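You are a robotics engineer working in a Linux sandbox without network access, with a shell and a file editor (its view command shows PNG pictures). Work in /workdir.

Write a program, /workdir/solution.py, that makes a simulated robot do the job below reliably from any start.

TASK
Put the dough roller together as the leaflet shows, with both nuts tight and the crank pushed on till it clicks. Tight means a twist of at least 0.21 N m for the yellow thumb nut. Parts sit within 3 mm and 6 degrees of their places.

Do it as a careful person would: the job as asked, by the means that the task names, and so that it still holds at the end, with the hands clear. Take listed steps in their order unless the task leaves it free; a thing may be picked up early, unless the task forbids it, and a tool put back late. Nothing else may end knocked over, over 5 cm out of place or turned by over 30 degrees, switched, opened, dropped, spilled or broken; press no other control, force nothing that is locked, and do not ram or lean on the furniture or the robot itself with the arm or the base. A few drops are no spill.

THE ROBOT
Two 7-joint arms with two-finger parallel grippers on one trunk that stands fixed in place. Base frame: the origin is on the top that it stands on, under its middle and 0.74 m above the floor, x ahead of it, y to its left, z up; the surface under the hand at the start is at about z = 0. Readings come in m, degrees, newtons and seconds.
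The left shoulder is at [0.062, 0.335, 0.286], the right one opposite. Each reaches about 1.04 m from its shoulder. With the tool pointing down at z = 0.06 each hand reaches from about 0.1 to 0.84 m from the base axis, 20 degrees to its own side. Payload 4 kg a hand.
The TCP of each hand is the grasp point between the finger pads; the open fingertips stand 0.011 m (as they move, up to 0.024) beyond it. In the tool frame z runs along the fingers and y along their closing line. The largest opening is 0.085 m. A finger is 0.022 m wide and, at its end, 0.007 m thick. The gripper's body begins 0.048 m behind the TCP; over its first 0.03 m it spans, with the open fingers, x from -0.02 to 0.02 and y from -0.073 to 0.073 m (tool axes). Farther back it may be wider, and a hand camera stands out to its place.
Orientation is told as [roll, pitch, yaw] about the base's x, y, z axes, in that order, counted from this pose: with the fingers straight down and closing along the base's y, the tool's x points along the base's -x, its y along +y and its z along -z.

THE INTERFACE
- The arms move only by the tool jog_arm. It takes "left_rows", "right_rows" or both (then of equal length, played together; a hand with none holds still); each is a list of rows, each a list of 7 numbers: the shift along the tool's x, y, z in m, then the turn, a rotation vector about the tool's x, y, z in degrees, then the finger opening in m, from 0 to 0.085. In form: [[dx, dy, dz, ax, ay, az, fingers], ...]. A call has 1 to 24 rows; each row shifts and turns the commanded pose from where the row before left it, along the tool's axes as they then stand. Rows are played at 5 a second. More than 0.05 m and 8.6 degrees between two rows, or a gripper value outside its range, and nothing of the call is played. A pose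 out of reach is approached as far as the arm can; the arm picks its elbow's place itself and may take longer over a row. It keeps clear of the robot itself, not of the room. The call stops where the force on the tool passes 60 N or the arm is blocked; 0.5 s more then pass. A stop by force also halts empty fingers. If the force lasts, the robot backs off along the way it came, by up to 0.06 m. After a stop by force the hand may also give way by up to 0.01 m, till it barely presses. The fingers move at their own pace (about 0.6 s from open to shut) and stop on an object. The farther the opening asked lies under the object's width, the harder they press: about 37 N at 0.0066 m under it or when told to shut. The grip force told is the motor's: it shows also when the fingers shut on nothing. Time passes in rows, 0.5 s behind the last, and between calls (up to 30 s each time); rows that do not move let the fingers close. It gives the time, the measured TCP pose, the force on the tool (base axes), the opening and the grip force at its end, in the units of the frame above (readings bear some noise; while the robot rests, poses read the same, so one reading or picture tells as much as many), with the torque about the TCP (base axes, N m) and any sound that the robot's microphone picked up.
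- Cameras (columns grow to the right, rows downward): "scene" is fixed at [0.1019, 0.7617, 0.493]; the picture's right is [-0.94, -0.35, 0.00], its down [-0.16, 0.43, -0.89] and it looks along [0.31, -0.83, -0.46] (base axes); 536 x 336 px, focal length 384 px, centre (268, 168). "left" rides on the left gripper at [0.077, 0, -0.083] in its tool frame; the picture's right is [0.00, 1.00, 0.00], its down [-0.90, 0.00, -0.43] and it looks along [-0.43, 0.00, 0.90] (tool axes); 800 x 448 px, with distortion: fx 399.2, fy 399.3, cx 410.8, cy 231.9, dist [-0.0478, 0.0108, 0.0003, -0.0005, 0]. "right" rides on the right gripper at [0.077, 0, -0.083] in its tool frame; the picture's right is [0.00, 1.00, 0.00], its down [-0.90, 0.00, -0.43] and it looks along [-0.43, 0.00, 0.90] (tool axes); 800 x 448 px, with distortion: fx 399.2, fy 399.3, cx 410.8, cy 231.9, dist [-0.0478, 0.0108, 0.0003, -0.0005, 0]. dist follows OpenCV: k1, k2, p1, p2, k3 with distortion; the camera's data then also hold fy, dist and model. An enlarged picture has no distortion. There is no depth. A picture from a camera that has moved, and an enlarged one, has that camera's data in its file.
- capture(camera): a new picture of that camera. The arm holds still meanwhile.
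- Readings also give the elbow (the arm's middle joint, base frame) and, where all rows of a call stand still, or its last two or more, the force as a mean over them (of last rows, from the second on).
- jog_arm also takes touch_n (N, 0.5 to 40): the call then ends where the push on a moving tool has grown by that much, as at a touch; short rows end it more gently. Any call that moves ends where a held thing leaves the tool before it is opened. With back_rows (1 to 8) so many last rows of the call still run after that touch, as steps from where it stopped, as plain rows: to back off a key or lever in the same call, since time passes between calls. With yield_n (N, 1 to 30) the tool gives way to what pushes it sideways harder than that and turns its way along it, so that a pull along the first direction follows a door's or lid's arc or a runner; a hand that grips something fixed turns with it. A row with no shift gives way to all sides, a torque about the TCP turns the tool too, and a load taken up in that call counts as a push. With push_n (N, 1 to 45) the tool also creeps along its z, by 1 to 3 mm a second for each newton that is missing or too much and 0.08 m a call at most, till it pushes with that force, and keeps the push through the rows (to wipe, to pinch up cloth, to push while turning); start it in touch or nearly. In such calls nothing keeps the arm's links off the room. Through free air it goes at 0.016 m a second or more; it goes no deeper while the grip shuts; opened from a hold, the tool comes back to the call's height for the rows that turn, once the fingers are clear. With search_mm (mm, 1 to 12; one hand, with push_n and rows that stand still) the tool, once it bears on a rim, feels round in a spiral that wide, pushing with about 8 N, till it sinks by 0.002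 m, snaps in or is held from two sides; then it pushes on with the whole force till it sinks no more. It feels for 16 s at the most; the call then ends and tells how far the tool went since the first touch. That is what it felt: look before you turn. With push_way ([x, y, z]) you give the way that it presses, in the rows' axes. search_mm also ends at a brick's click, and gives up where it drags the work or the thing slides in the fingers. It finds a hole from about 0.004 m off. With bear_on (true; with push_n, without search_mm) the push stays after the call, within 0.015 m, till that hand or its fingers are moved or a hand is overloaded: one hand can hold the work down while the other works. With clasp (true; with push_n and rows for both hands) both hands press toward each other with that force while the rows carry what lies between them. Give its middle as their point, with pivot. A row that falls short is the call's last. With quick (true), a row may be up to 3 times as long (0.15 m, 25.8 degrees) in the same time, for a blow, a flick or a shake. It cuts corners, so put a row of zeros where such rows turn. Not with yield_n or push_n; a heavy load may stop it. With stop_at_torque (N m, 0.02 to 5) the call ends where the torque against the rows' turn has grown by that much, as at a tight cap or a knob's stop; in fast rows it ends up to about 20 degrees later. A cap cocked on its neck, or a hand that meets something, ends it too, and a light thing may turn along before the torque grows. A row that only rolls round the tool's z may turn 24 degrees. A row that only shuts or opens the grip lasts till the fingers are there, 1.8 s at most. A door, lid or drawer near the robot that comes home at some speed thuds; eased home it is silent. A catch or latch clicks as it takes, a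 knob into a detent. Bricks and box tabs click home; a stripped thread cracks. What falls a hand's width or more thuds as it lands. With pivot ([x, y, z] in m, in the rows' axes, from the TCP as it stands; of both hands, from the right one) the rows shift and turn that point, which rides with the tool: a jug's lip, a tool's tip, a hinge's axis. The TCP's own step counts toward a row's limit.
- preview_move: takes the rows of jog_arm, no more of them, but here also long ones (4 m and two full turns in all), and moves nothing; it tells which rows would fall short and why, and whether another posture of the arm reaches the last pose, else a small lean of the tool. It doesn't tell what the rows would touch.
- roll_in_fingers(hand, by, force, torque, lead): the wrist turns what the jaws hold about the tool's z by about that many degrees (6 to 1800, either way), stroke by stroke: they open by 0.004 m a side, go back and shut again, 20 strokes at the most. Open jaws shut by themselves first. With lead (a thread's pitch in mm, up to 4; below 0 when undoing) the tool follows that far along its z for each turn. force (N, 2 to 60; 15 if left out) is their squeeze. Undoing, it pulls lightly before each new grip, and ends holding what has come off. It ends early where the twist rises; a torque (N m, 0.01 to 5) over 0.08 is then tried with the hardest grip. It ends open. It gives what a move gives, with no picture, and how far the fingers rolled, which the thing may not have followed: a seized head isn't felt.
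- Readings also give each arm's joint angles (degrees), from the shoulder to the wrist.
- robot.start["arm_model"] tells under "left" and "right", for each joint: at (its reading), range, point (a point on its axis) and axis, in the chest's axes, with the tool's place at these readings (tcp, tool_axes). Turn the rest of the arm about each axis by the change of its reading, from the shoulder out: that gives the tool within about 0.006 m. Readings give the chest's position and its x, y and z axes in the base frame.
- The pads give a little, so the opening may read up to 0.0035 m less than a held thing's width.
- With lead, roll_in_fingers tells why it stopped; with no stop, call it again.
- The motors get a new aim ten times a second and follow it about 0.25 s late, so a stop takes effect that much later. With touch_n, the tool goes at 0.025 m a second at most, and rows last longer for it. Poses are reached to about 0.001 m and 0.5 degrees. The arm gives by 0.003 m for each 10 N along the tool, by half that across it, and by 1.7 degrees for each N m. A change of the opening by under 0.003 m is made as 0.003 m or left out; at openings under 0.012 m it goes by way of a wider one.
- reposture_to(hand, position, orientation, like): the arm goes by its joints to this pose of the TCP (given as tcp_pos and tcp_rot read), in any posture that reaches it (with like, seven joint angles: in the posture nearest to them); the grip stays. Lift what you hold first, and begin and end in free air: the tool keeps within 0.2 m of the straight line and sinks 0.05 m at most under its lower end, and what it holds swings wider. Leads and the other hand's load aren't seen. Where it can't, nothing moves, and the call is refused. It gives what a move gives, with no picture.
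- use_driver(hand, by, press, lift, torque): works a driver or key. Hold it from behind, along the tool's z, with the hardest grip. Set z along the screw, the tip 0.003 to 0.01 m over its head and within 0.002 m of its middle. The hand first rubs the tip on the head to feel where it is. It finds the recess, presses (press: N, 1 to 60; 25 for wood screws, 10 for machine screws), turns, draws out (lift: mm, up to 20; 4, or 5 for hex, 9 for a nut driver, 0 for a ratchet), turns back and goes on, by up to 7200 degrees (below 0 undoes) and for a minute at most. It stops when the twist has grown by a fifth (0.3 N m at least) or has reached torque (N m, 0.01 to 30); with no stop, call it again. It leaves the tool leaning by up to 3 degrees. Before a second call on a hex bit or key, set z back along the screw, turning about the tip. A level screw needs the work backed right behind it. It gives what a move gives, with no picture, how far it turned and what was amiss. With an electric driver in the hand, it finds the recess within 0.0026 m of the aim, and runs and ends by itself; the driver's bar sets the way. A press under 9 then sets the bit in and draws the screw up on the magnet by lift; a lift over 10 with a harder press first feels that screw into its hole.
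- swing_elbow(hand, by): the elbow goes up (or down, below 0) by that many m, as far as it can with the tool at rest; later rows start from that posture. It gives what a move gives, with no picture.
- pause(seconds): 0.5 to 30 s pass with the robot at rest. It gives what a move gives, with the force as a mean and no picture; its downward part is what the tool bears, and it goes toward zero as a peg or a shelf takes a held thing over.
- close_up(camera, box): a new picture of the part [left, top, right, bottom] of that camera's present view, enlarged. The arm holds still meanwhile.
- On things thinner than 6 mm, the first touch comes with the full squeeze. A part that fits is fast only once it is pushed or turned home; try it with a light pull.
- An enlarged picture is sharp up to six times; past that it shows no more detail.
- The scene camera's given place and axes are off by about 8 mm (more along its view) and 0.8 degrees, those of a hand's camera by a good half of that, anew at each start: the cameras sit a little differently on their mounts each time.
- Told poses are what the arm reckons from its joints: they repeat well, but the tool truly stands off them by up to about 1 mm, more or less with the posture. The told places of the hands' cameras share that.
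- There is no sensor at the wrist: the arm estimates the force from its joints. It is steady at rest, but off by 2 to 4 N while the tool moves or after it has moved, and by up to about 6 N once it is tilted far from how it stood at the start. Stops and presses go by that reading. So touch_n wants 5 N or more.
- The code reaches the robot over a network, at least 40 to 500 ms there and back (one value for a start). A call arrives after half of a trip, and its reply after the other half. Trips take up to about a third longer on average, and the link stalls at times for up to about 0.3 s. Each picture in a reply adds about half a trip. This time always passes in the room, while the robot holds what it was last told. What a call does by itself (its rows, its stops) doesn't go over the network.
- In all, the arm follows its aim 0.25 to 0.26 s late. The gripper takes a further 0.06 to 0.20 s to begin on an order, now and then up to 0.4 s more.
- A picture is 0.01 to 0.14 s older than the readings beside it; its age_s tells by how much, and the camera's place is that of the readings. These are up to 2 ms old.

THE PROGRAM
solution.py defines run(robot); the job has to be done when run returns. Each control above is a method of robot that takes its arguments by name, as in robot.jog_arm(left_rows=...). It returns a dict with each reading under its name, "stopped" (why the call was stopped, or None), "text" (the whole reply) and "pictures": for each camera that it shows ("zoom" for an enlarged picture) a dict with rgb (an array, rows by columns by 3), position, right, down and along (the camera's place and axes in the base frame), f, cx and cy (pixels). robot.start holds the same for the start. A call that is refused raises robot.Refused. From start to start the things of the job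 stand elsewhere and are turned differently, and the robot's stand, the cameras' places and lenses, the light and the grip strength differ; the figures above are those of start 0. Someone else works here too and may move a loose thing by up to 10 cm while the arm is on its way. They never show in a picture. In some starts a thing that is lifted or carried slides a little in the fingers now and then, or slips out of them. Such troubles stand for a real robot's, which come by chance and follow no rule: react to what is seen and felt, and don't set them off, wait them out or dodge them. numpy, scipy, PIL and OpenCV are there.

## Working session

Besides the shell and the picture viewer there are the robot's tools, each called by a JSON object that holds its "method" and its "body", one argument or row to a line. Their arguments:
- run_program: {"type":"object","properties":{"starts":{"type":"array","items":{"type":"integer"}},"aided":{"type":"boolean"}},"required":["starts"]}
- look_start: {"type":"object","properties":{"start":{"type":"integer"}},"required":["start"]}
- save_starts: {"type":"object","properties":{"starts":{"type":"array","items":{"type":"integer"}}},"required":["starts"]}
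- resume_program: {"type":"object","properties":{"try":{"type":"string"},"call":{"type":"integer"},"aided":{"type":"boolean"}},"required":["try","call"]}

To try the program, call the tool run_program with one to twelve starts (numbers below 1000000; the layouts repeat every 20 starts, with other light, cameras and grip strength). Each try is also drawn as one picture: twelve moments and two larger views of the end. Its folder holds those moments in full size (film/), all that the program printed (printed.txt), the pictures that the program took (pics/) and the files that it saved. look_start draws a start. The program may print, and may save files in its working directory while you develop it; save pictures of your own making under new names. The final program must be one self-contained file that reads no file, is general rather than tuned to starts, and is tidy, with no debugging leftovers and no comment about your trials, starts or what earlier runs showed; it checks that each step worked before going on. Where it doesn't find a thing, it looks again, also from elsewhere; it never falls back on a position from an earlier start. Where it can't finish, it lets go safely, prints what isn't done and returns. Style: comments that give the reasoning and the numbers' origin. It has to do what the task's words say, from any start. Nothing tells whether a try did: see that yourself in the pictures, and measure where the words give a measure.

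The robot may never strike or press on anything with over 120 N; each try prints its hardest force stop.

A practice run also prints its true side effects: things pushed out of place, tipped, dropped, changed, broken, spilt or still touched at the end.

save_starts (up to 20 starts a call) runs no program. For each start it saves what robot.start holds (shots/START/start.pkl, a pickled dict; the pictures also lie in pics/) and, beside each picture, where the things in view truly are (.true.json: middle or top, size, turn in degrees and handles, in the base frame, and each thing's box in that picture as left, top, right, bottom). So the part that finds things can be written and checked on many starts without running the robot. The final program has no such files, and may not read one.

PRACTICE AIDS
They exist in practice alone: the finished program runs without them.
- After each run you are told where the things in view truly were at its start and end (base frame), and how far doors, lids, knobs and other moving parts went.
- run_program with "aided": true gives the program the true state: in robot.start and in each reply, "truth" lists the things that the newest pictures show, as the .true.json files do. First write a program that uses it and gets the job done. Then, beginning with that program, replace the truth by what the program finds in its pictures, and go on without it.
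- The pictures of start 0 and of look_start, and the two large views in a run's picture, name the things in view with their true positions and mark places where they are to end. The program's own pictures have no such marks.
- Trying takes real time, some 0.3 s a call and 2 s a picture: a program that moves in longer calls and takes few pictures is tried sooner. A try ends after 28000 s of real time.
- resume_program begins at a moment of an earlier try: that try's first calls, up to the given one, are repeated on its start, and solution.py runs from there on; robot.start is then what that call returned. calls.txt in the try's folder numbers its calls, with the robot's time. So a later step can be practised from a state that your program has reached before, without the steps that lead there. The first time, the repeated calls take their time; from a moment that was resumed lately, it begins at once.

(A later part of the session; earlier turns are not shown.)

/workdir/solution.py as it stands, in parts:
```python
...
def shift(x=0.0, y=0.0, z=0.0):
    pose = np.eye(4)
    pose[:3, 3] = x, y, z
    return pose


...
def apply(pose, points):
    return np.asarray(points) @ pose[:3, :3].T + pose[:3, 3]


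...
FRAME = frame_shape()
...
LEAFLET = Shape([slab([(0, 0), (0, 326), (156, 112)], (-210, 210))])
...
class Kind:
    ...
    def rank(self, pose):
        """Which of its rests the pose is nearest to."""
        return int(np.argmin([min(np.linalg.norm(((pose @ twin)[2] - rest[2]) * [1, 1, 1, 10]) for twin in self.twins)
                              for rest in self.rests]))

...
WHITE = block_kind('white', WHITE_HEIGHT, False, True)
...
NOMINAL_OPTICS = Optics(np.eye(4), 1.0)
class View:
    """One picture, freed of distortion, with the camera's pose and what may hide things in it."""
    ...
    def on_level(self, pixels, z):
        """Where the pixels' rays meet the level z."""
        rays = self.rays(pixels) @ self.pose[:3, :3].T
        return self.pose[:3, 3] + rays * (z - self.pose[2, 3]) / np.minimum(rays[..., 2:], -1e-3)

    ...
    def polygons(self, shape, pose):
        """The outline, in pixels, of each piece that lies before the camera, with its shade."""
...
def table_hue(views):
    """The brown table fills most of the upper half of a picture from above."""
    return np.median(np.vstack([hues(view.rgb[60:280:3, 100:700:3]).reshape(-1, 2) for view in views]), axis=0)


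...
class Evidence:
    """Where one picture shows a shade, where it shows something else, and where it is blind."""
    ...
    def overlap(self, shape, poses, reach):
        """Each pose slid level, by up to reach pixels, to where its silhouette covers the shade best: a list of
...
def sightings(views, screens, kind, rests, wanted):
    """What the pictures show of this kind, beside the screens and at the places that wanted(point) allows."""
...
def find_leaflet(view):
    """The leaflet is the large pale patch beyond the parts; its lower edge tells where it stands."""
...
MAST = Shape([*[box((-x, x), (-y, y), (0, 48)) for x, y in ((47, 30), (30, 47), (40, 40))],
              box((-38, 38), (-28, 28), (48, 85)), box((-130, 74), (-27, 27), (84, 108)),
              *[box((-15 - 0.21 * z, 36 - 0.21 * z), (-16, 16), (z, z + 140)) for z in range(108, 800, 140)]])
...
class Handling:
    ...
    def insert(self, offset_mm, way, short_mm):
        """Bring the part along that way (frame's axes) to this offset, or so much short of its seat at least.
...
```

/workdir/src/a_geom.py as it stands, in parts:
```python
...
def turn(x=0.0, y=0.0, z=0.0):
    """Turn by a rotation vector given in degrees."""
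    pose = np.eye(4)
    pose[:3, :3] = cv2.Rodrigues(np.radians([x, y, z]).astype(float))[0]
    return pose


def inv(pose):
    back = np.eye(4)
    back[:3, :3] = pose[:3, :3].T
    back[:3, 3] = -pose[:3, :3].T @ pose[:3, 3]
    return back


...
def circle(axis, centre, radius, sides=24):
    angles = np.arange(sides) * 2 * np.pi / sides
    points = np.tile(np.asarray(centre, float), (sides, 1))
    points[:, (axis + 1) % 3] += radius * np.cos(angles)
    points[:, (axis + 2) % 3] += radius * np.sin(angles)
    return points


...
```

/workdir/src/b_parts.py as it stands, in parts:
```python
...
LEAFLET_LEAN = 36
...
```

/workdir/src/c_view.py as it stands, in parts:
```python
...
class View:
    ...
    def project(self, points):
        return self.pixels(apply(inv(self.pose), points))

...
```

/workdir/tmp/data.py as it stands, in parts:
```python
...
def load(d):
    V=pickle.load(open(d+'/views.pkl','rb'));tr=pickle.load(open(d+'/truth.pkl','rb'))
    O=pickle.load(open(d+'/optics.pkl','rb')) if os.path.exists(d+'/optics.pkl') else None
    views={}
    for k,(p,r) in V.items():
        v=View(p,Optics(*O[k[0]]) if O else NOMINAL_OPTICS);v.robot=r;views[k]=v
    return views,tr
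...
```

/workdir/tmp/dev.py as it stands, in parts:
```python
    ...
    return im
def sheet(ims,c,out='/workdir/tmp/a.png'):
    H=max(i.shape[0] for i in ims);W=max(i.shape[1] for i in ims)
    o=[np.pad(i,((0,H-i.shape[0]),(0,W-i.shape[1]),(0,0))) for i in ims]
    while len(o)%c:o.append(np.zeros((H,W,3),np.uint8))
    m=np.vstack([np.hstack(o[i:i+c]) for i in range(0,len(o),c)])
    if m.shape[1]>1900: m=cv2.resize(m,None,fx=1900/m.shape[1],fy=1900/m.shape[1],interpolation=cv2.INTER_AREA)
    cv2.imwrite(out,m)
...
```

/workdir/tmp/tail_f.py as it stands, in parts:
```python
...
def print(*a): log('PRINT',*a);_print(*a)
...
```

{"method": "run_program", "body": {
  "starts": [300,301,302,303,304,305,306,307,308,309]
}}

```text
start 300: the program ran to its end; ended at 1504 s after 607 calls; force stops 0; side effects: none; picture: runs/030_start300/film.png
truly, at the start (base frame, m): white bearing block middle [0.478, 0.048, 0.013], turned 60.0 degrees; white bearing block middle [0.141, -0.175, 0.013], turned 20.0 degrees; red bearing block middle [0.195, 0.188, 0.021], turned -136.0 degrees; red bearing block middle [0.42, -0.23, 0.021], turned -102.0 degrees; blue bearing block middle [0.419, -0.515, 0.015], turned 158.0 degrees; steel roller middle [0.403, 0.21, 0.034], turned 13.0 degrees; wooden roller middle [0.478, 0.242, 0.034], turned 13.0 degrees; top plate middle [0.298, -0.367, 0.015], turned 10.0 degrees; feed table middle [0.469, -0.094, 0.013], turned -115.0 degrees; crank middle [0.556, -0.252, 0.012], turned -9.0 degrees; yellow thumb nut middle [0.491, -0.495, 0.009], turned 108.0 degrees; yellow thumb nut middle [0.48, -0.222, 0.009], turned -86.0 degrees; leaflet middle [0.648, 0.027, 0.133], turned -89.0 degrees; roller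 rest middle [0.439, 0.233, 0.018], turned -77.0 degrees; dough roller frame middle [0.315, -0.04, 0.084], turned -90.0 degrees
truly, at the end (base frame, m): white bearing block middle [0.335, 0.036, 0.063], turned 90.0 degrees; white bearing block middle [0.335, -0.115, 0.063], turned 89.0 degrees; red bearing block middle [0.335, -0.115, 0.098], turned 90.0 degrees; red bearing block middle [0.334, 0.036, 0.098], turned -90.0 degrees; blue bearing block middle [0.335, -0.114, 0.134], turned -90.0 degrees; blue bearing block middle [0.335, 0.035, 0.134], turned 90.0 degrees; steel roller middle [0.334, -0.056, 0.076], turned 180.0 degrees; wooden roller middle [0.335, -0.039, 0.119], turned 177.0 degrees; top plate middle [0.336, -0.039, 0.165], turned -90.0 degrees; feed table middle [0.273, -0.04, 0.103], turned -90.0 degrees; crank middle [0.334, -0.18, 0.051], turned 179.0 degrees; yellow thumb nut middle [0.357, -0.115, 0.166], turned 88.0 degrees; yellow thumb nut middle [0.314, 0.035, 0.166], turned -99.0 degrees
Trouble: the left arm stopped on its way: stopped (left hand): the held thing left the tool; the commanded pose is now the measured one.
Trouble: the blue block lies otherwise than it seemed.
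Trouble: the right arm stopped on its way: stopped (right hand): the held thing left the tool; the commanded pose is now the measured one.
Trouble: the right arm stopped on its way: stopped (right hand): the held thing left the tool; the commanded pose is now the measured one.
The dough roller is put together.

start 301: the program ran to its end; ended at 1859 s after 641 calls; force stops 0; side effects: none; picture: runs/030_start301/film.png
truly, at the start (base frame, m): white bearing block middle [0.069, 0.148, 0.013], turned 88.0 degrees; white bearing block middle [0.273, -0.437, 0.013], turned -46.0 degrees; red bearing block middle [0.084, 0.215, 0.021], turned -107.0 degrees; red bearing block middle [0.441, -0.478, 0.021], turned -37.0 degrees; blue bearing block middle [0.228, 0.09, 0.015], turned -125.0 degrees; blue bearing block middle [0.252, -0.342, 0.015], turned -51.0 degrees; steel roller middle [0.323, 0.127, 0.034], turned 6.0 degrees; wooden roller middle [0.401, 0.15, 0.034], turned 6.0 degrees; top plate middle [0.418, -0.329, 0.015], turned -6.0 degrees; feed table middle [0.133, -0.113, 0.013], turned -131.0 degrees; crank middle [0.544, -0.492, 0.012], turned -3.0 degrees; yellow thumb nut middle [0.463, -0.155, 0.009], turned -12.0 degrees; leaflet middle [0.624, -0.125, 0.133], turned -90.0 degrees; roller rest middle [0.361, 0.146, 0.018], turned -84.0 degrees; dough roller frame middle [0.315, -0.14, 0.084], turned -90.0 degrees
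truly, at the end (base frame, m): white bearing block middle [0.335, -0.064, 0.063], turned -90.0 degrees; white bearing block middle [0.335, -0.214, 0.063], turned -90.0 degrees; red bearing block middle [0.336, -0.064, 0.098], turned 90.0 degrees; red bearing block middle [0.335, -0.215, 0.098], turned -90.0 degrees; blue bearing block middle [0.335, -0.064, 0.134], turned -90.0 degrees; blue bearing block middle [0.335, -0.215, 0.134], turned 89.0 degrees; steel roller middle [0.334, -0.155, 0.076], turned 180.0 degrees; wooden roller middle [0.335, -0.139, 0.119], turned 3.0 degrees; top plate middle [0.336, -0.14, 0.164], turned 90.0 degrees; feed table middle [0.273, -0.14, 0.103], turned -90.0 degrees; crank middle [0.333, -0.279, 0.051], turned 179.0 degrees; yellow thumb nut middle [0.356, -0.215, 0.166], turned -5.0 degrees; yellow thumb nut middle [0.313, -0.065, 0.166], turned -39.0 degrees
Trouble: the right arm stopped on its way: stopped (right hand): the held thing left the tool; the commanded pose is now the measured one.
Trouble: the left arm stopped on its way: stopped (left hand): the held thing left the tool; the commanded pose is now the measured one.
The dough roller is put together.

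start 302: the program ran to its end; ended at 1520 s after 533 calls; force stops 0; side effects: none; picture: runs/030_start302/film.png
truly, at the start (base frame, m): white bearing block middle [0.197, 0.353, 0.013], turned -118.0 degrees; white bearing block middle [0.358, -0.37, 0.013], turned 36.0 degrees; red bearing block middle [0.3, 0.311, 0.021], turned -100.0 degrees; red bearing block middle [0.46, -0.419, 0.021], turned 117.0 degrees; blue bearing block middle [0.165, 0.204, 0.015], turned 148.0 degrees; blue bearing block middle [0.453, -0.063, 0.015], turned 124.0 degrees; steel roller middle [0.389, 0.282, 0.034], turned 10.0 degrees; wooden roller middle [0.465, 0.31, 0.034], turned 10.0 degrees; top plate middle [0.309, -0.188, 0.015], turned -110.0 degrees; feed table middle [0.46, 0.077, 0.013], turned 96.0 degrees; crank middle [0.518, -0.279, 0.012], turned 27.0 degrees; yellow thumb nut middle [0.191, 0.049, 0.009], turned -69.0 degrees; yellow thumb nut middle [0.077, -0.206, 0.009], turned 169.0 degrees; dough roller frame middle [0.315, 0.06, 0.084], turned -90.0 degrees; roller rest middle [0.426, 0.303, 0.018], turned -80.0 degrees; leaflet middle [0.644, 0.06, 0.133], turned -90.0 degrees
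truly, at the end (base frame, m): white bearing block middle [0.336, -0.015, 0.063], turned 90.0 degrees; white bearing block middle [0.335, 0.136, 0.063], turned 90.0 degrees; red bearing block middle [0.336, -0.014, 0.098], turned 91.0 degrees; red bearing block middle [0.335, 0.136, 0.098], turned 90.0 degrees; blue bearing block middle [0.335, -0.015, 0.134], turned 90.0 degrees; steel roller middle [0.335, 0.046, 0.076], turned -180.0 degrees; wooden roller middle [0.336, 0.06, 0.119], turned 177.0 degrees; top plate middle [0.335, 0.06, 0.165], turned -90.0 degrees; feed table middle [0.273, 0.061, 0.103], turned -90.0 degrees; crank middle [0.335, -0.078, 0.051], turned 179.0 degrees; yellow thumb nut middle [0.313, 0.135, 0.166], turned -86.0 degrees; yellow thumb nut middle [0.357, -0.015, 0.166], turned 148.0 degrees; roller rest middle [0.426, 0.303, 0.018], turned -80.0 degrees
The dough roller is put together.

start 303: the program ran to its end; ended at 1463 s after 543 calls; force stops 0; side effects: none; picture: runs/030_start303/film.png
truly, at the start (base frame, m): white bearing block middle [0.121, 0.106, 0.013], turned 128.0 degrees; white bearing block middle [0.091, -0.053, 0.013], turned -40.0 degrees; red bearing block middle [0.047, 0.12, 0.021], turned -46.0 degrees; red bearing block middle [0.064, -0.119, 0.021], turned -24.0 degrees; blue bearing block middle [0.168, 0.31, 0.015], turned 25.0 degrees; blue bearing block middle [0.191, -0.046, 0.015], turned 174.0 degrees; steel roller middle [0.27, 0.396, 0.034], turned -24.0 degrees; wooden roller middle [0.349, 0.377, 0.034], turned -24.0 degrees; top plate middle [0.26, -0.349, 0.015], turned 7.0 degrees; feed table middle [0.397, -0.082, 0.013], turned -91.0 degrees; crank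 middle [0.513, -0.188, 0.012], turned -16.0 degrees; yellow thumb nut middle [0.254, -0.133, 0.009], turned 13.0 degrees; yellow thumb nut middle [0.286, -0.035, 0.009], turned -128.0 degrees; leaflet middle [0.559, 0.147, 0.133], turned -90.0 degrees; dough roller frame middle [0.265, 0.11, 0.084], turned -90.0 degrees; roller rest middle [0.313, 0.393, 0.018], turned -114.0 degrees
truly, at the end (base frame, m): white bearing block middle [0.285, 0.186, 0.063], turned 90.0 degrees; white bearing block middle [0.286, 0.035, 0.063], turned 90.0 degrees; red bearing block middle [0.285, 0.186, 0.098], turned -90.0 degrees; red bearing block middle [0.285, 0.034, 0.098], turned 90.0 degrees; blue bearing block middle [0.285, 0.035, 0.134], turned -90.0 degrees; steel roller middle [0.285, 0.095, 0.076], turned -180.0 degrees; wooden roller middle [0.286, 0.11, 0.119], turned 176.0 degrees; top plate middle [0.284, 0.109, 0.165], turned 90.0 degrees; feed table middle [0.223, 0.111, 0.103], turned -90.0 degrees; crank middle [0.285, -0.029, 0.051], turned 179.0 degrees; yellow thumb nut middle [0.263, 0.185, 0.166], turned -6.0 degrees; yellow thumb nut middle [0.306, 0.035, 0.166], turned -30.0 degrees; roller rest middle [0.313, 0.393, 0.018], turned -114.0 degrees
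Trouble: the white block lies otherwise than it seemed.
The dough roller is put together.

start 304: the program ran to its end; ended at 1592 s after 572 calls; force stops 0; side effects: none; picture: runs/030_start304/film.png
truly, at the start (base frame, m): white bearing block middle [0.161, 0.273, 0.013], turned -22.0 degrees; white bearing block middle [0.167, 0.196, 0.013], turned 174.0 degrees; red bearing block middle [0.565, 0.357, 0.021], turned -34.0 degrees; blue bearing block middle [0.431, -0.229, 0.015], turned 81.0 degrees; steel roller middle [0.334, 0.36, 0.034], turned 8.0 degrees; wooden roller middle [0.412, 0.385, 0.034], turned 7.0 degrees; top plate middle [0.345, -0.104, 0.015], turned -105.0 degrees; feed table middle [0.463, -0.033, 0.013], turned -86.0 degrees; crank middle [0.539, -0.236, 0.012], turned 0.0 degrees; yellow thumb nut middle [0.296, -0.316, 0.009], turned 70.0 degrees; yellow thumb nut middle [0.233, -0.181, 0.009], turned 12.0 degrees; roller rest middle [0.372, 0.38, 0.018], turned -83.0 degrees; dough roller frame middle [0.315, 0.11, 0.084], turned -90.0 degrees; leaflet middle [0.639, 0.041, 0.133], turned -91.0 degrees
truly, at the end (base frame, m): white bearing block middle [0.335, 0.035, 0.063], turned 90.0 degrees; white bearing block middle [0.335, 0.186, 0.063], turned 90.0 degrees; red bearing block middle [0.335, 0.186, 0.098], turned -90.0 degrees; red bearing block middle [0.335, 0.036, 0.098], turned 90.0 degrees; blue bearing block middle [0.335, 0.035, 0.134], turned -90.0 degrees; blue bearing block middle [0.335, 0.185, 0.134], turned -90.0 degrees; steel roller middle [0.334, 0.096, 0.076], turned -180.0 degrees; wooden roller middle [0.335, 0.111, 0.119], turned 177.0 degrees; top plate middle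 [0.335, 0.11, 0.164], turned -90.0 degrees; feed table middle [0.273, 0.111, 0.103], turned -90.0 degrees; crank middle [0.334, -0.028, 0.051], turned 179.0 degrees; yellow thumb nut middle [0.357, 0.035, 0.166], turned 46.0 degrees; yellow thumb nut middle [0.313, 0.185, 0.166], turned -9.0 degrees; roller rest middle [0.372, 0.38, 0.018], turned -83.0 degrees
The dough roller is put together.

start 305: the program ran to its end; ended at 1699 s after 554 calls; force stops 0; side effects: none; picture: runs/030_start305/film.png
truly, at the start (base frame, m): white bearing block middle [0.195, 0.19, 0.013], turned 43.0 degrees; white bearing block middle [0.136, -0.178, 0.013], turned 166.0 degrees; red bearing block middle [0.443, 0.104, 0.021], turned -101.0 degrees; red bearing block middle [0.202, -0.103, 0.021], turned -18.0 degrees; blue bearing block middle [0.233, 0.241, 0.015], turned -76.0 degrees; blue bearing block middle [0.111, -0.059, 0.015], turned -46.0 degrees; steel roller middle [0.342, 0.255, 0.034], turned 19.0 degrees; wooden roller middle [0.414, 0.294, 0.034], turned 19.0 degrees; top plate middle [0.321, -0.214, 0.015], turned 92.0 degrees; feed table middle [0.441, -0.164, 0.013], turned -98.0 degrees; crank middle [0.551, -0.246, 0.012], turned -23.0 degrees; yellow thumb nut middle [0.24, -0.407, 0.009], turned 65.0 degrees; leaflet middle [0.637, 0.109, 0.133], turned -92.0 degrees; dough roller frame middle [0.315, 0.01, 0.084], turned -90.0 degrees; roller rest middle [0.376, 0.282, 0.018], turned -72.0 degrees
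truly, at the end (base frame, m): white bearing block middle [0.335, 0.086, 0.063], turned -90.0 degrees; white bearing block middle [0.336, -0.064, 0.063], turned -90.0 degrees; red bearing block middle [0.335, 0.086, 0.098], turned -90.0 degrees; red bearing block middle [0.336, -0.065, 0.098], turned 90.0 degrees; blue bearing block middle [0.335, -0.064, 0.134], turned 90.0 degrees; steel roller middle [0.336, -0.006, 0.076], turned -180.0 degrees; wooden roller middle [0.335, 0.009, 0.119], turned 176.0 degrees; top plate middle [0.334, 0.011, 0.165], turned 90.0 degrees; feed table middle [0.272, 0.01, 0.103], turned -90.0 degrees; crank middle [0.334, -0.13, 0.051], turned 180.0 degrees; yellow thumb nut middle [0.313, 0.085, 0.166], turned 89.0 degrees; roller rest middle [0.376, 0.282, 0.018], turned -72.0 degrees
The dough roller is put together.

start 306: the program ran to its end; ended at 1374 s after 531 calls; force stops 0; side effects: none; picture: runs/030_start306/film.png
truly, at the start (base frame, m): white bearing block middle [0.196, 0.257, 0.013], turned -141.0 degrees; white bearing block middle [0.116, 0.002, 0.013], turned -173.0 degrees; red bearing block middle [0.489, 0.313, 0.021], turned 164.0 degrees; red bearing block middle [0.076, -0.218, 0.021], turned -20.0 degrees; blue bearing block middle [0.148, 0.472, 0.015], turned -61.0 degrees; blue bearing block middle [0.19, -0.133, 0.015], turned -155.0 degrees; steel roller middle [0.311, 0.406, 0.034], turned 12.0 degrees; wooden roller middle [0.387, 0.437, 0.034], turned 12.0 degrees; top plate middle [0.359, -0.09, 0.015], turned -110.0 degrees; feed table middle [0.329, -0.279, 0.013], turned -87.0 degrees; crank middle [0.474, -0.145, 0.012], turned -1.0 degrees; yellow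 thumb nut middle [0.502, -0.034, 0.009], turned 150.0 degrees; yellow thumb nut middle [0.447, 0.164, 0.009], turned 117.0 degrees; roller rest middle [0.347, 0.429, 0.018], turned -78.0 degrees; dough roller frame middle [0.315, 0.16, 0.084], turned -90.0 degrees; leaflet middle [0.653, 0.14, 0.133], turned -90.0 degrees
truly, at the end (base frame, m): white bearing block middle [0.335, 0.236, 0.063], turned -90.0 degrees; white bearing block middle [0.336, 0.085, 0.063], turned -90.0 degrees; red bearing block middle [0.335, 0.236, 0.098], turned 90.0 degrees; red bearing block middle [0.335, 0.085, 0.098], turned -90.0 degrees; blue bearing block middle [0.335, 0.085, 0.134], turned 90.0 degrees; blue bearing block middle [0.336, 0.236, 0.134], turned -90.0 degrees; steel roller middle [0.335, 0.144, 0.076], turned -180.0 degrees; wooden roller middle [0.335, 0.161, 0.119], turned 177.0 degrees; top plate middle [0.335, 0.16, 0.165], turned -90.0 degrees; feed table middle [0.273, 0.161, 0.103], turned -90.0 degrees; crank middle [0.335, 0.02, 0.051], turned 179.0 degrees; yellow thumb nut middle [0.357, 0.085, 0.166], turned 140.0 degrees; yellow thumb nut middle [0.313, 0.235, 0.166], turned 89.0 degrees; roller rest middle [0.347, 0.429, 0.018], turned -78.0 degrees
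Trouble: the red block lies otherwise than it seemed.
The dough roller is put together.

start 307: the program ran to its end; ended at 1560 s after 587 calls; force stops 0; side effects: none; picture: runs/030_start307/film.png
truly, at the start (base frame, m): white bearing block middle [0.381, 0.163, 0.013], turned 21.0 degrees; white bearing block middle [0.134, 0.09, 0.013], turned 21.0 degrees; red bearing block middle [0.444, 0.295, 0.021], turned 96.0 degrees; red bearing block middle [0.063, 0.103, 0.021], turned 117.0 degrees; blue bearing block middle [0.063, 0.228, 0.015], turned -173.0 degrees; blue bearing block middle [0.122, -0.027, 0.015], turned -107.0 degrees; steel roller middle [0.257, 0.346, 0.034], turned -21.0 degrees; wooden roller middle [0.337, 0.331, 0.034], turned -21.0 degrees; top plate middle [0.278, -0.203, 0.015], turned 83.0 degrees; feed table middle [0.241, -0.055, 0.013], turned 178.0 degrees; crank middle [0.425, -0.248, 0.012], turned -17.0 degrees; yellow thumb nut middle [-0.009, -0.214, 0.009], turned -163.0 degrees; yellow thumb nut middle [0.138, -0.226, 0.009], turned 79.0 degrees; leaflet middle [0.597, 0.058, 0.133], turned -92.0 degrees; dough roller frame middle [0.265, 0.11, 0.084], turned -90.0 degrees; roller rest middle [0.3, 0.346, 0.018], turned -111.0 degrees
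truly, at the end (base frame, m): white bearing block middle [0.286, 0.034, 0.063], turned 90.0 degrees; white bearing block middle [0.285, 0.186, 0.063], turned -90.0 degrees; red bearing block middle [0.285, 0.186, 0.098], turned 90.0 degrees; red bearing block middle [0.286, 0.035, 0.098], turned 90.0 degrees; blue bearing block middle [0.286, 0.035, 0.134], turned -90.0 degrees; steel roller middle [0.285, 0.095, 0.076], turned -180.0 degrees; wooden roller middle [0.285, 0.111, 0.119], turned 3.0 degrees; top plate middle [0.285, 0.11, 0.164], turned 90.0 degrees; feed table middle [0.223, 0.11, 0.103], turned -90.0 degrees; crank middle [0.285, -0.03, 0.051], turned 179.0 degrees; yellow thumb nut middle [0.307, 0.035, 0.166], turned 175.0 degrees; yellow thumb nut middle [0.263, 0.185, 0.166], turned 53.0 degrees; roller rest middle [0.301, 0.345, 0.018], turned -111.0 degrees
The dough roller is put together.

start 308: the program ran to its end; ended at 1461 s after 526 calls; force stops 0; side effects: none; picture: runs/030_start308/film.png
truly, at the start (base frame, m): white bearing block middle [0.489, 0.085, 0.013], turned -33.0 degrees; white bearing block middle [0.44, -0.037, 0.013], turned 98.0 degrees; red bearing block middle [0.214, -0.405, 0.021], turned -82.0 degrees; blue bearing block middle [0.538, 0.362, 0.015], turned -82.0 degrees; blue bearing block middle [0.251, -0.172, 0.015], turned -53.0 degrees; steel roller middle [0.313, 0.231, 0.034], turned 15.0 degrees; wooden roller middle [0.387, 0.265, 0.034], turned 14.0 degrees; top plate middle [0.363, -0.245, 0.015], turned -86.0 degrees; feed table middle [0.157, -0.105, 0.013], turned 67.0 degrees; crank middle [0.559, -0.301, 0.012], turned -25.0 degrees; yellow thumb nut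 middle [0.441, -0.135, 0.009], turned -126.0 degrees; dough roller frame middle [0.315, 0.01, 0.084], turned -90.0 degrees; roller rest middle [0.348, 0.255, 0.018], turned -76.0 degrees; leaflet middle [0.638, 0.036, 0.133], turned -90.0 degrees
truly, at the end (base frame, m): white bearing block middle [0.335, 0.086, 0.063], turned 90.0 degrees; white bearing block middle [0.336, -0.065, 0.063], turned 90.0 degrees; red bearing block middle [0.335, 0.086, 0.098], turned 90.0 degrees; red bearing block middle [0.335, -0.065, 0.098], turned 90.0 degrees; blue bearing block middle [0.335, 0.086, 0.134], turned -90.0 degrees; blue bearing block middle [0.335, -0.065, 0.134], turned 90.0 degrees; steel roller middle [0.335, -0.006, 0.076], turned -180.0 degrees; wooden roller middle [0.335, 0.011, 0.119], turned 177.0 degrees; top plate middle [0.334, 0.011, 0.165], turned -90.0 degrees; feed table middle [0.273, 0.01, 0.103], turned -90.0 degrees; crank middle [0.334, -0.13, 0.051], turned 180.0 degrees; yellow thumb nut middle [0.357, -0.065, 0.166], turned -108.0 degrees; roller rest middle [0.348, 0.255, 0.018], turned -76.0 degrees
The dough roller is put together.

start 309: the program ran to its end; ended at 443 s after 192 calls; force stops 0; side effects: none; picture: runs/030_start309/film.png
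truly, at the start (base frame, m): white bearing block middle [0.405, 0.371, 0.013], turned -11.0 degrees; white bearing block middle [0.212, -0.052, 0.013], turned -116.0 degrees; red bearing block middle [0.168, 0.391, 0.021], turned 138.0 degrees; red bearing block middle [0.3, 0.011, 0.021], turned -112.0 degrees; blue bearing block middle [0.421, 0.171, 0.015], turned 139.0 degrees; blue bearing block middle [0.088, -0.123, 0.015], turned 177.0 degrees; steel roller middle [0.246, 0.447, 0.034], turned -1.0 degrees; wooden roller middle [0.326, 0.461, 0.034], turned -1.0 degrees; top plate middle [0.288, -0.114, 0.015], turned -88.0 degrees; feed table middle [0.407, 0.006, 0.013], turned 95.0 degrees; crank middle [0.452, -0.198, 0.012], turned -6.0 degrees; yellow thumb nut middle [0.223, -0.142, 0.009], turned -179.0 degrees; yellow thumb nut middle [0.417, 0.109, 0.009], turned 118.0 degrees; leaflet middle [0.565, 0.155, 0.133], turned -92.0 degrees; dough roller frame middle [0.265, 0.16, 0.084], turned -90.0 degrees; roller rest middle [0.286, 0.461, 0.018], turned -91.0 degrees
truly, at the end (base frame, m): white bearing block middle [0.161, -0.021, 0.013], turned 150.0 degrees; white bearing block middle [0.285, 0.235, 0.063], turned 90.0 degrees; red bearing block middle [0.168, 0.391, 0.021], turned 138.0 degrees; red bearing block middle [0.3, 0.011, 0.021], turned -112.0 degrees; blue bearing block middle [0.421, 0.171, 0.015], turned 139.0 degrees; blue bearing block middle [0.088, -0.123, 0.015], turned 177.0 degrees; steel roller middle [0.246, 0.447, 0.034], turned -1.0 degrees; wooden roller middle [0.326, 0.461, 0.034], turned -1.0 degrees; top plate middle [0.288, -0.114, 0.015], turned -88.0 degrees; feed table middle [0.407, 0.006, 0.013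], turned 95.0 degrees; crank middle [0.452, -0.198, 0.012], turned -6.0 degrees; yellow thumb nut middle [0.223, -0.142, 0.009], turned -179.0 degrees; yellow thumb nut middle [0.417, 0.109, 0.009], turned 118.0 degrees; roller rest middle [0.286, 0.461, 0.018], turned -91.0 degrees
Trouble: the left arm stopped on its way: stopped (left hand): the held thing left the tool; the commanded pose is now the measured one.
Stopped: the white block is nowhere to be seen. Not mounted: white block, steel roller, red block, red block, wooden roller, blue block, blue block, top plate, thumb nut, thumb nut, feed table, crank
```

```bash
cd /workdir && d=runs/030_start309; ls $d/pics/*.png | xargs -n1 basename | tr '\n' ' '; echo; awk '$1>85' $d/calls.txt | awk '{printf "%s:%s:%s ",$1,$2,substr($4,1,3)}'; cat $d/pics/$(ls $d/pics | grep json | tail -1) | head -c 900
```

```text
000_left.png 000_right.png 000_scene.png 009_left.png 013_left.png 018_right.png 022_right.png 028_right.png 032_zoom.png 036_zoom.png 040_zoom.png 044_zoom.png 053_zoom.png 057_zoom.png 061_zoom.png 064_zoom.png 068_zoom.png 077_right.png 082_right.png 086_zoom.png 091_zoom.png 096_zoom.png 107_zoom.png 116_left.png 121_left.png 125_zoom.png 132_left.png 135_zoom.png 139_zoom.png 142_zoom.png 150_right.png 155_right.png 159_zoom.png 164_zoom.png 170_right.png 176_left.png 180_zoom.png 183_zoom.png 187_left.png 190_left.png 195_left.png 198_left.png 201_left.png 206_left.png 213_zoom.png 218_left.png 222_zoom.png 226_zoom.png 
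86:204.1:rep 87:206.2:rep 88:208.3:rep 89:209.7:jog 90:213.1:rep 91:216.4:rep 92:218.2:pau 93:218.3:cap 94:219.4:jog 95:221.8:jog 96:223.6:pau 97:223.7:cap 98:225.3:jog 99:227.3:jog 100:229.1:pau 101:229.2:clo 102:231.0:rep 103:232.8:pau 104:234.0:jog 105:238.1:rep 106:239.9:pau 107:240.0:cap 108:243.3:rep 109:245.1:pau 110:245.2:clo 111:249.7:rep 112:251.4:pau 113:251.5:clo 114:259.5:rep 115:261.3:pau 116:261.4:clo 117:273.5:rep 118:274.9:jog 119:277.0:rep 120:279.1:rep 121:281.1:rep 122:282.9:pau 123:283.0:cap 124:285.2:jog 125:287.8:jog 126:289.5:pau 127:289.6:cap 128:291.1:jog 129:293.1:jog 130:294.9:pau 131:295.0:clo 132:299.1:rep 133:303.4:rep 134:305.2:pau 135:305.3:clo 136:306.7:jog 137:309.5:jog 138:311.1:jog 139:312.9:jog 140:314.7:pau 141:314.8:cap 142:317.6:rep 143:319.5:rep 144:322.6:rep 145:324.4:pau 146:324.5:cap 147:329.7:rep 148:330.8:rep 149:332.6:pau 150:332.7:clo 151:335.9:rep 152:337.7:pau 153:337.8:clo 154:345.0:rep 155:346.8:pau 156:346.9:cap 157:352.6:rep 158:354.4:pau 159:354.5:cap 160:362.1:rep 161:367.0:rep 162:368.8:pau 163:368.9:cap 164:375.4:rep 165:377.2:pau 166:377.3:cap 167:379.6:rep 168:381.4:pau 169:381.4:cap 170:385.1:rep 171:387.8:rep 172:389.6:pau 173:389.7:cap 174:397.0:rep 175:399.5:rep 176:403.0:rep 177:406.4:rep 178:408.2:pau 179:408.4:clo 180:412.0:rep 181:415.4:rep 182:418.5:rep 183:420.3:pau 184:420.4:cap 185:425.8:rep 186:426.9:rep 187:428.7:pau 188:428.8:clo 189:432.0:rep 190:433.8:pau 191:433.9:clo 192:442.7:rep {"position": [0.4805, 0.4696, 0.2187], "right": [0.7063, 0.7079, 0.0002], "down": [0.5989, -0.5978, 0.533], "along": [0.3774, -0.3763, -0.8461], "f": 824.3, "cx": 409.7, "cy": 213.3, "age_s": 0.049}
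```

```bash
cd /workdir && cat > tmp/mont.py <<'EOF'
import sys,glob,cv2,json,numpy as np,os
# mont.py rundir cols width first last [x y z to mark]
d,cols,w,a,b=sys.argv[1],*map(int,sys.argv[2:6]);P=np.array(list(map(float,sys.argv[6:9])))
ims=[]
for f in sorted(glob.glob(d+'/pics/*.png'),key=lambda f:int(os.path.basename(f).split('_')[0])):
    n=int(os.path.basename(f).split('_')[0])
    if a<=n<=b:
        im=cv2.imread(f);j=json.load(open(f[:-3]+'json'))
        if len(P):
            v=P-j['position'];z=v@j['along']
            if z>0: cv2.circle(im,(int(v@j['right']/z*j['f']+j['cx']),int(v@j['down']/z*j['f']+j['cy'])),int(.04/z*j['f']),(255,0,255),2)
        im=cv2.resize(im,(w,w*448//800),interpolation=cv2.INTER_AREA);cv2.putText(im,os.path.basename(f)[:-4],(4,14),0,.5,(0,255,255),2);ims.append(im)
while len(ims)%cols: ims.append(ims[0]*0)
cv2.imwrite('/workdir/tmp/a.png',np.vstack([np.hstack(ims[i:i+cols]) for i in range(0,len(ims),cols)]))
EOF
python3 tmp/mont.py runs/030_start309 5 380 116 226 .161 -.021 .013
```

```text
(no output)
```

View /workdir/tmp/a.png

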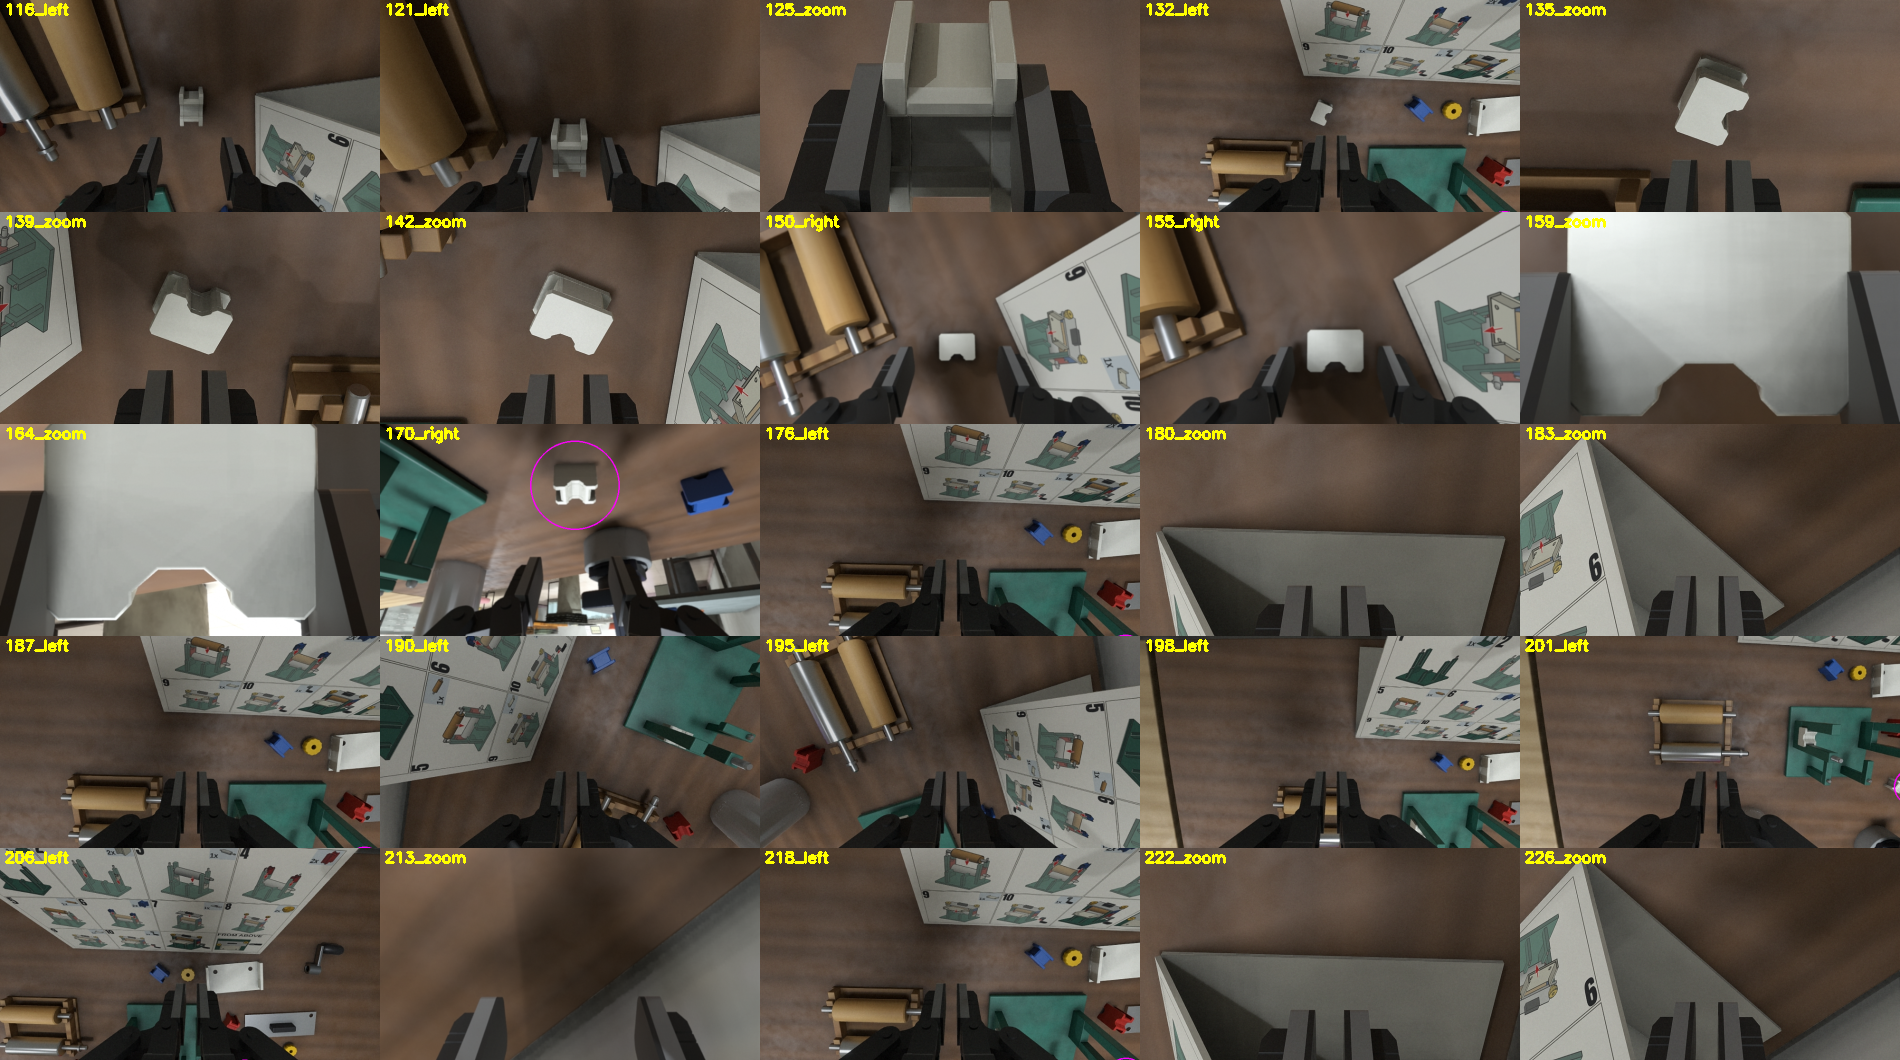

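```bash
cd /workdir && cat tmp/st.py | head -40; cat > tmp/t46.py <<'EOF'
import sys;sys.path.insert(0,'/workdir')
from solution import *
import json
np.set_printoptions(precision=3,suppress=True)
d='/workdir/runs/030_start309/pics/'
def load(n,hue=None):
    j=json.load(open(d+n+'.json'));j['rgb']=cv2.imread(d+n+'.png')[...,::-1];return View(j,NOMINAL_OPTICS,hue)
hue={'left':table_hue([load('009_left'),load('013_left')]),'right':table_hue([load('018_right'),load('022_right')])}
leaf=find_leaflet(load('028_right',hue['right']));print(leaf)
frame=shift(.265,.16)
for n in ('180_zoom','183_zoom'):
    v=load(n);print(n,v.on_level(v.size/2,.013))
bodies=[(LEAFLET,leaf),(FRAME,frame),(MAST,np.eye(4))]
ims=[]
for n in ('176_left','187_left','206_left'):
    v=load(n,hue['left'])
    ss=sightings([v],bodies,WHITE,WHITE.rests,lambda p:True)
    im=v.rgb[...,::-1].astype(np.uint8).copy()
    for poly,_ in v.polygons(LEAFLET,leaf): cv2.polylines(im,[poly.astype(np.int32)],True,(0,0,255),1)
    for s in ss:
        print(n,round(s.score,2),round(s.sharpness,2),apply(s.pose,WHITE.shape.middle),WHITE.rank(s.pose),Evidence(v,'white',bodies).overlap(WHITE.shape,[s.pose],0)[0][:2])
        for poly,_ in v.polygons(WHITE.shape,s.pose): cv2.polylines(im,[poly.astype(np.int32)],True,(255,0,255),1)
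    ims.append(im)
cv2.imwrite('/workdir/tmp/a.png',np.hstack(ims[::2]))
EOF
python3 tmp/t46.py
```

```text
# load a snapshot offline
from show import *
class R: Refused=Exception
def loadcell(d,tag):
    with open(d+'/states.pkl','rb') as f:
        while True:
            t,st=pickle.load(f)
            if t==tag:break
    r=R();r.start=st['start'];c=Cell(r);c.reading=dict(st['start'])
    c.frame=st['frame'];c.set_table(st['table']);c.fixtures=[(SHAPES[a],b) for a,b in st['fixtures']]
    c.loose=[Part(KINDS[a],b) for a,b in st['loose']];c.mounted=[Part(KINDS[a],b) for a,b in st['mounted']]
    for a,(o,h,r) in zip(c.arms,st['arms']): a.optics,a.table_hue,a.order=Optics(*o),h,r;put(a,a.park)
    return c
def put(a,T,w=.04):
    r=a.cell.reading;r[a.name+'_tcp_pos']=T[:3,3];r[a.name+'_tcp_rot']=Rotation.from_matrix((T@TOOL_DOWN)[:3,:3]).as_euler('xyz',degrees=True);r[a.name+'_joint angles']=a.solve(T);r[a.name+'_grip_width']=w
def P(p,r):
    T=shift(*np.array(p)/1000);T[:3,:3]=Rotation.from_euler('xyz',r,degrees=True).as_matrix();return T@TOOL_DOWN
[[ 0.809  0.017  0.588  0.47 ]
 [-0.014  1.    -0.01   0.154]
 [-0.588  0.     0.809  0.003]
 [ 0.     0.     0.     1.   ]]
180_zoom [0.566 0.371 0.013]
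183_zoom [0.572 0.371 0.013]
176_left 0.42 0.33 [0.42  0.042 0.013] 0 (np.float32(0.745243), np.float32(0.981976))
176_left 0.38 0.57 [0.324 0.347 0.018] 1 (np.float32(0.50325567), np.float32(1.0))
176_left 0.36 0.57 [0.325 0.303 0.012] 2 (np.float32(0.48061085), np.float32(1.0))
176_left 0.3 0.36 [0.235 0.533 0.013] 0 (np.float32(0.5097922), np.float32(0.9793262))
176_left 0.25 0.32 [0.224 0.537 0.012] 2 (np.float32(0.49289417), np.float32(0.8205899))
187_left 0.43 0.34 [0.42  0.042 0.013] 0 (np.float32(0.7417672), np.float32(0.986532))
187_left 0.37 0.55 [0.323 0.346 0.018] 1 (np.float32(0.5019608), np.float32(1.0))
187_left 0.36 0.58 [0.325 0.302 0.012] 2 (np.float32(0.47831902), np.float32(1.0))
187_left 0.31 0.34 [0.226 0.537 0.013] 0 (np.float32(0.56838995), np.float32(0.89850247))
206_left 0.45 0.46 [0.337 0.135 0.012] 2 (np.float32(0.7847966), np.float32(0.72021663))
206_left 0.42 0.34 [ 0.305 -0.036  0.013] 0 (np.float32(0.7093664), np.float32(1.0))
206_left 0.41 0.3 [ 0.296 -0.06   0.012] 2 (np.float32(0.7413901), np.float32(1.0))
206_left 0.4 0.3 [ 0.29  -0.162  0.012] 2 (np.float32(0.73948663), np.float32(1.0))
206_left 0.41 0.33 [ 0.308 -0.155  0.018] 1 (np.float32(0.7195888), np.float32(1.0))
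206_left 0.4 0.49 [ 0.624 -0.164  0.013] 3 (np.float32(0.70457333), np.float32(0.63890594))
206_left 0.4 0.35 [0.229 0.524 0.013] 0 (np.float32(0.6888786), np.float32(0.9493265))
206_left 0.35 0.44 [0.572 0.467 0.013] 3 (np.float32(0.7251931), np.float32(0.52403086))
```

View /workdir/tmp/a.png

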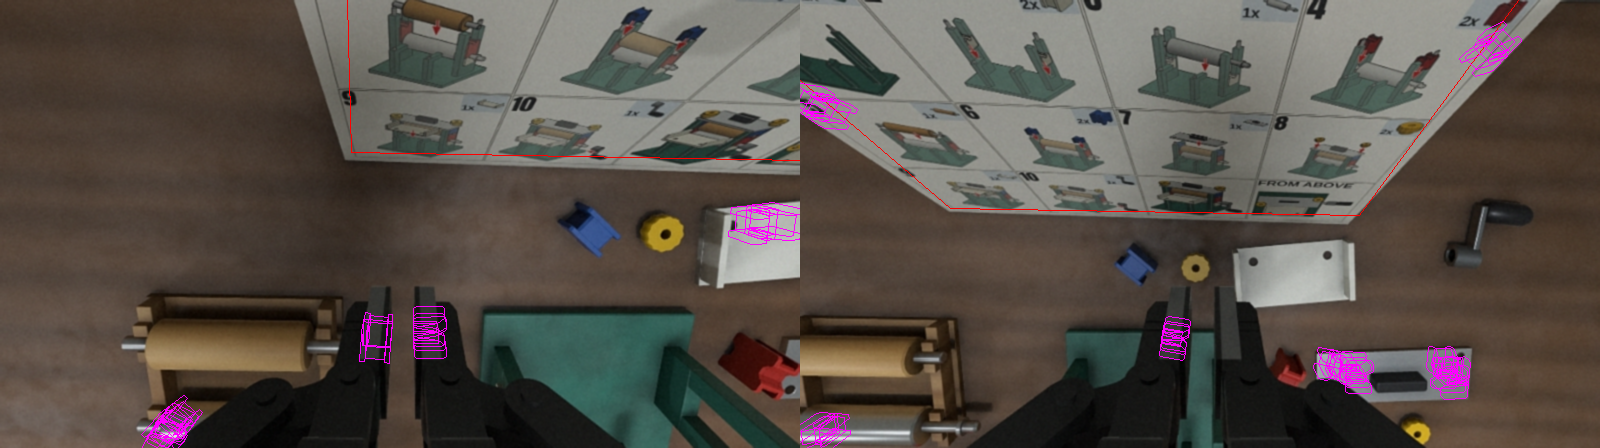

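```bash
cd /workdir && python3 - <<'EOF'
import json,glob
seen=set()
for f in sorted(glob.glob('/workdir/shots/*/*/*scene.true.json')+glob.glob('/workdir/shots/*/*scene.true.json')):
    d=json.load(open(f));d=d if isinstance(d,list) else d.get('things',d)
    for t in d:
        if 'leaflet' in t['name']: seen.add((tuple(t['size']),t['tilt'],tuple(t['foot_top_z'])))
print(seen)
EOF
cat > tmp/t47.py <<'EOF'
exec(open('/workdir/tmp/t46.py').read().split("frame=shift")[0])
ims=[]
for n,h in (('028_right','right'),('195_left','left'),('198_left','left'),('190_left','left'),('150_right','right'),('116_left','left')):
    v=load(n,hue[h]);im=v.rgb[...,::-1].astype(np.uint8).copy()
    base=leaf@turn(y=-LEAFLET_LEAN)
    for lean,col in ((36,(0,0,255)),(25,(0,255,0))):
        L=.266/np.cos(np.radians(lean));T=base@turn(y=lean)
        for y in (-.21,.21):
            P=apply(T,np.linspace([0,y,0],[0,y,L],40));c=apply(inv(v.pose),P);p=v.project(P)[c[:,2]>.03]
            if len(p)>1: cv2.polylines(im,[p.astype(np.int32)],False,col,1)
        P=apply(T,np.linspace([0,-.21,L],[0,.21,L],40));c=apply(inv(v.pose),P);p=v.project(P)[c[:,2]>.03]
        if len(p)>1: cv2.polylines(im,[p.astype(np.int32)],False,col,1)
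    for y in (-.21,.21):
        P=apply(base,np.linspace([0,y,-.003],[.19,y,-.003],40));c=apply(inv(v.pose),P);p=v.project(P)[c[:,2]>.03]
        if len(p)>1: cv2.polylines(im,[p.astype(np.int32)],False,(255,255,0),1)
    ims.append(cv2.resize(im,(640,358),interpolation=cv2.INTER_AREA))
cv2.imwrite('/workdir/tmp/a.png',np.vstack([np.hstack(ims[:3]),np.hstack(ims[3:])]))
EOF
python3 tmp/t47.py
```

```text
{((0.42, 0.193, 0.265), 0, (0.0, 0.265))}
[[ 0.809  0.017  0.588  0.47 ]
 [-0.014  1.    -0.01   0.154]
 [-0.588  0.     0.809  0.003]
 [ 0.     0.     0.     1.   ]]
```

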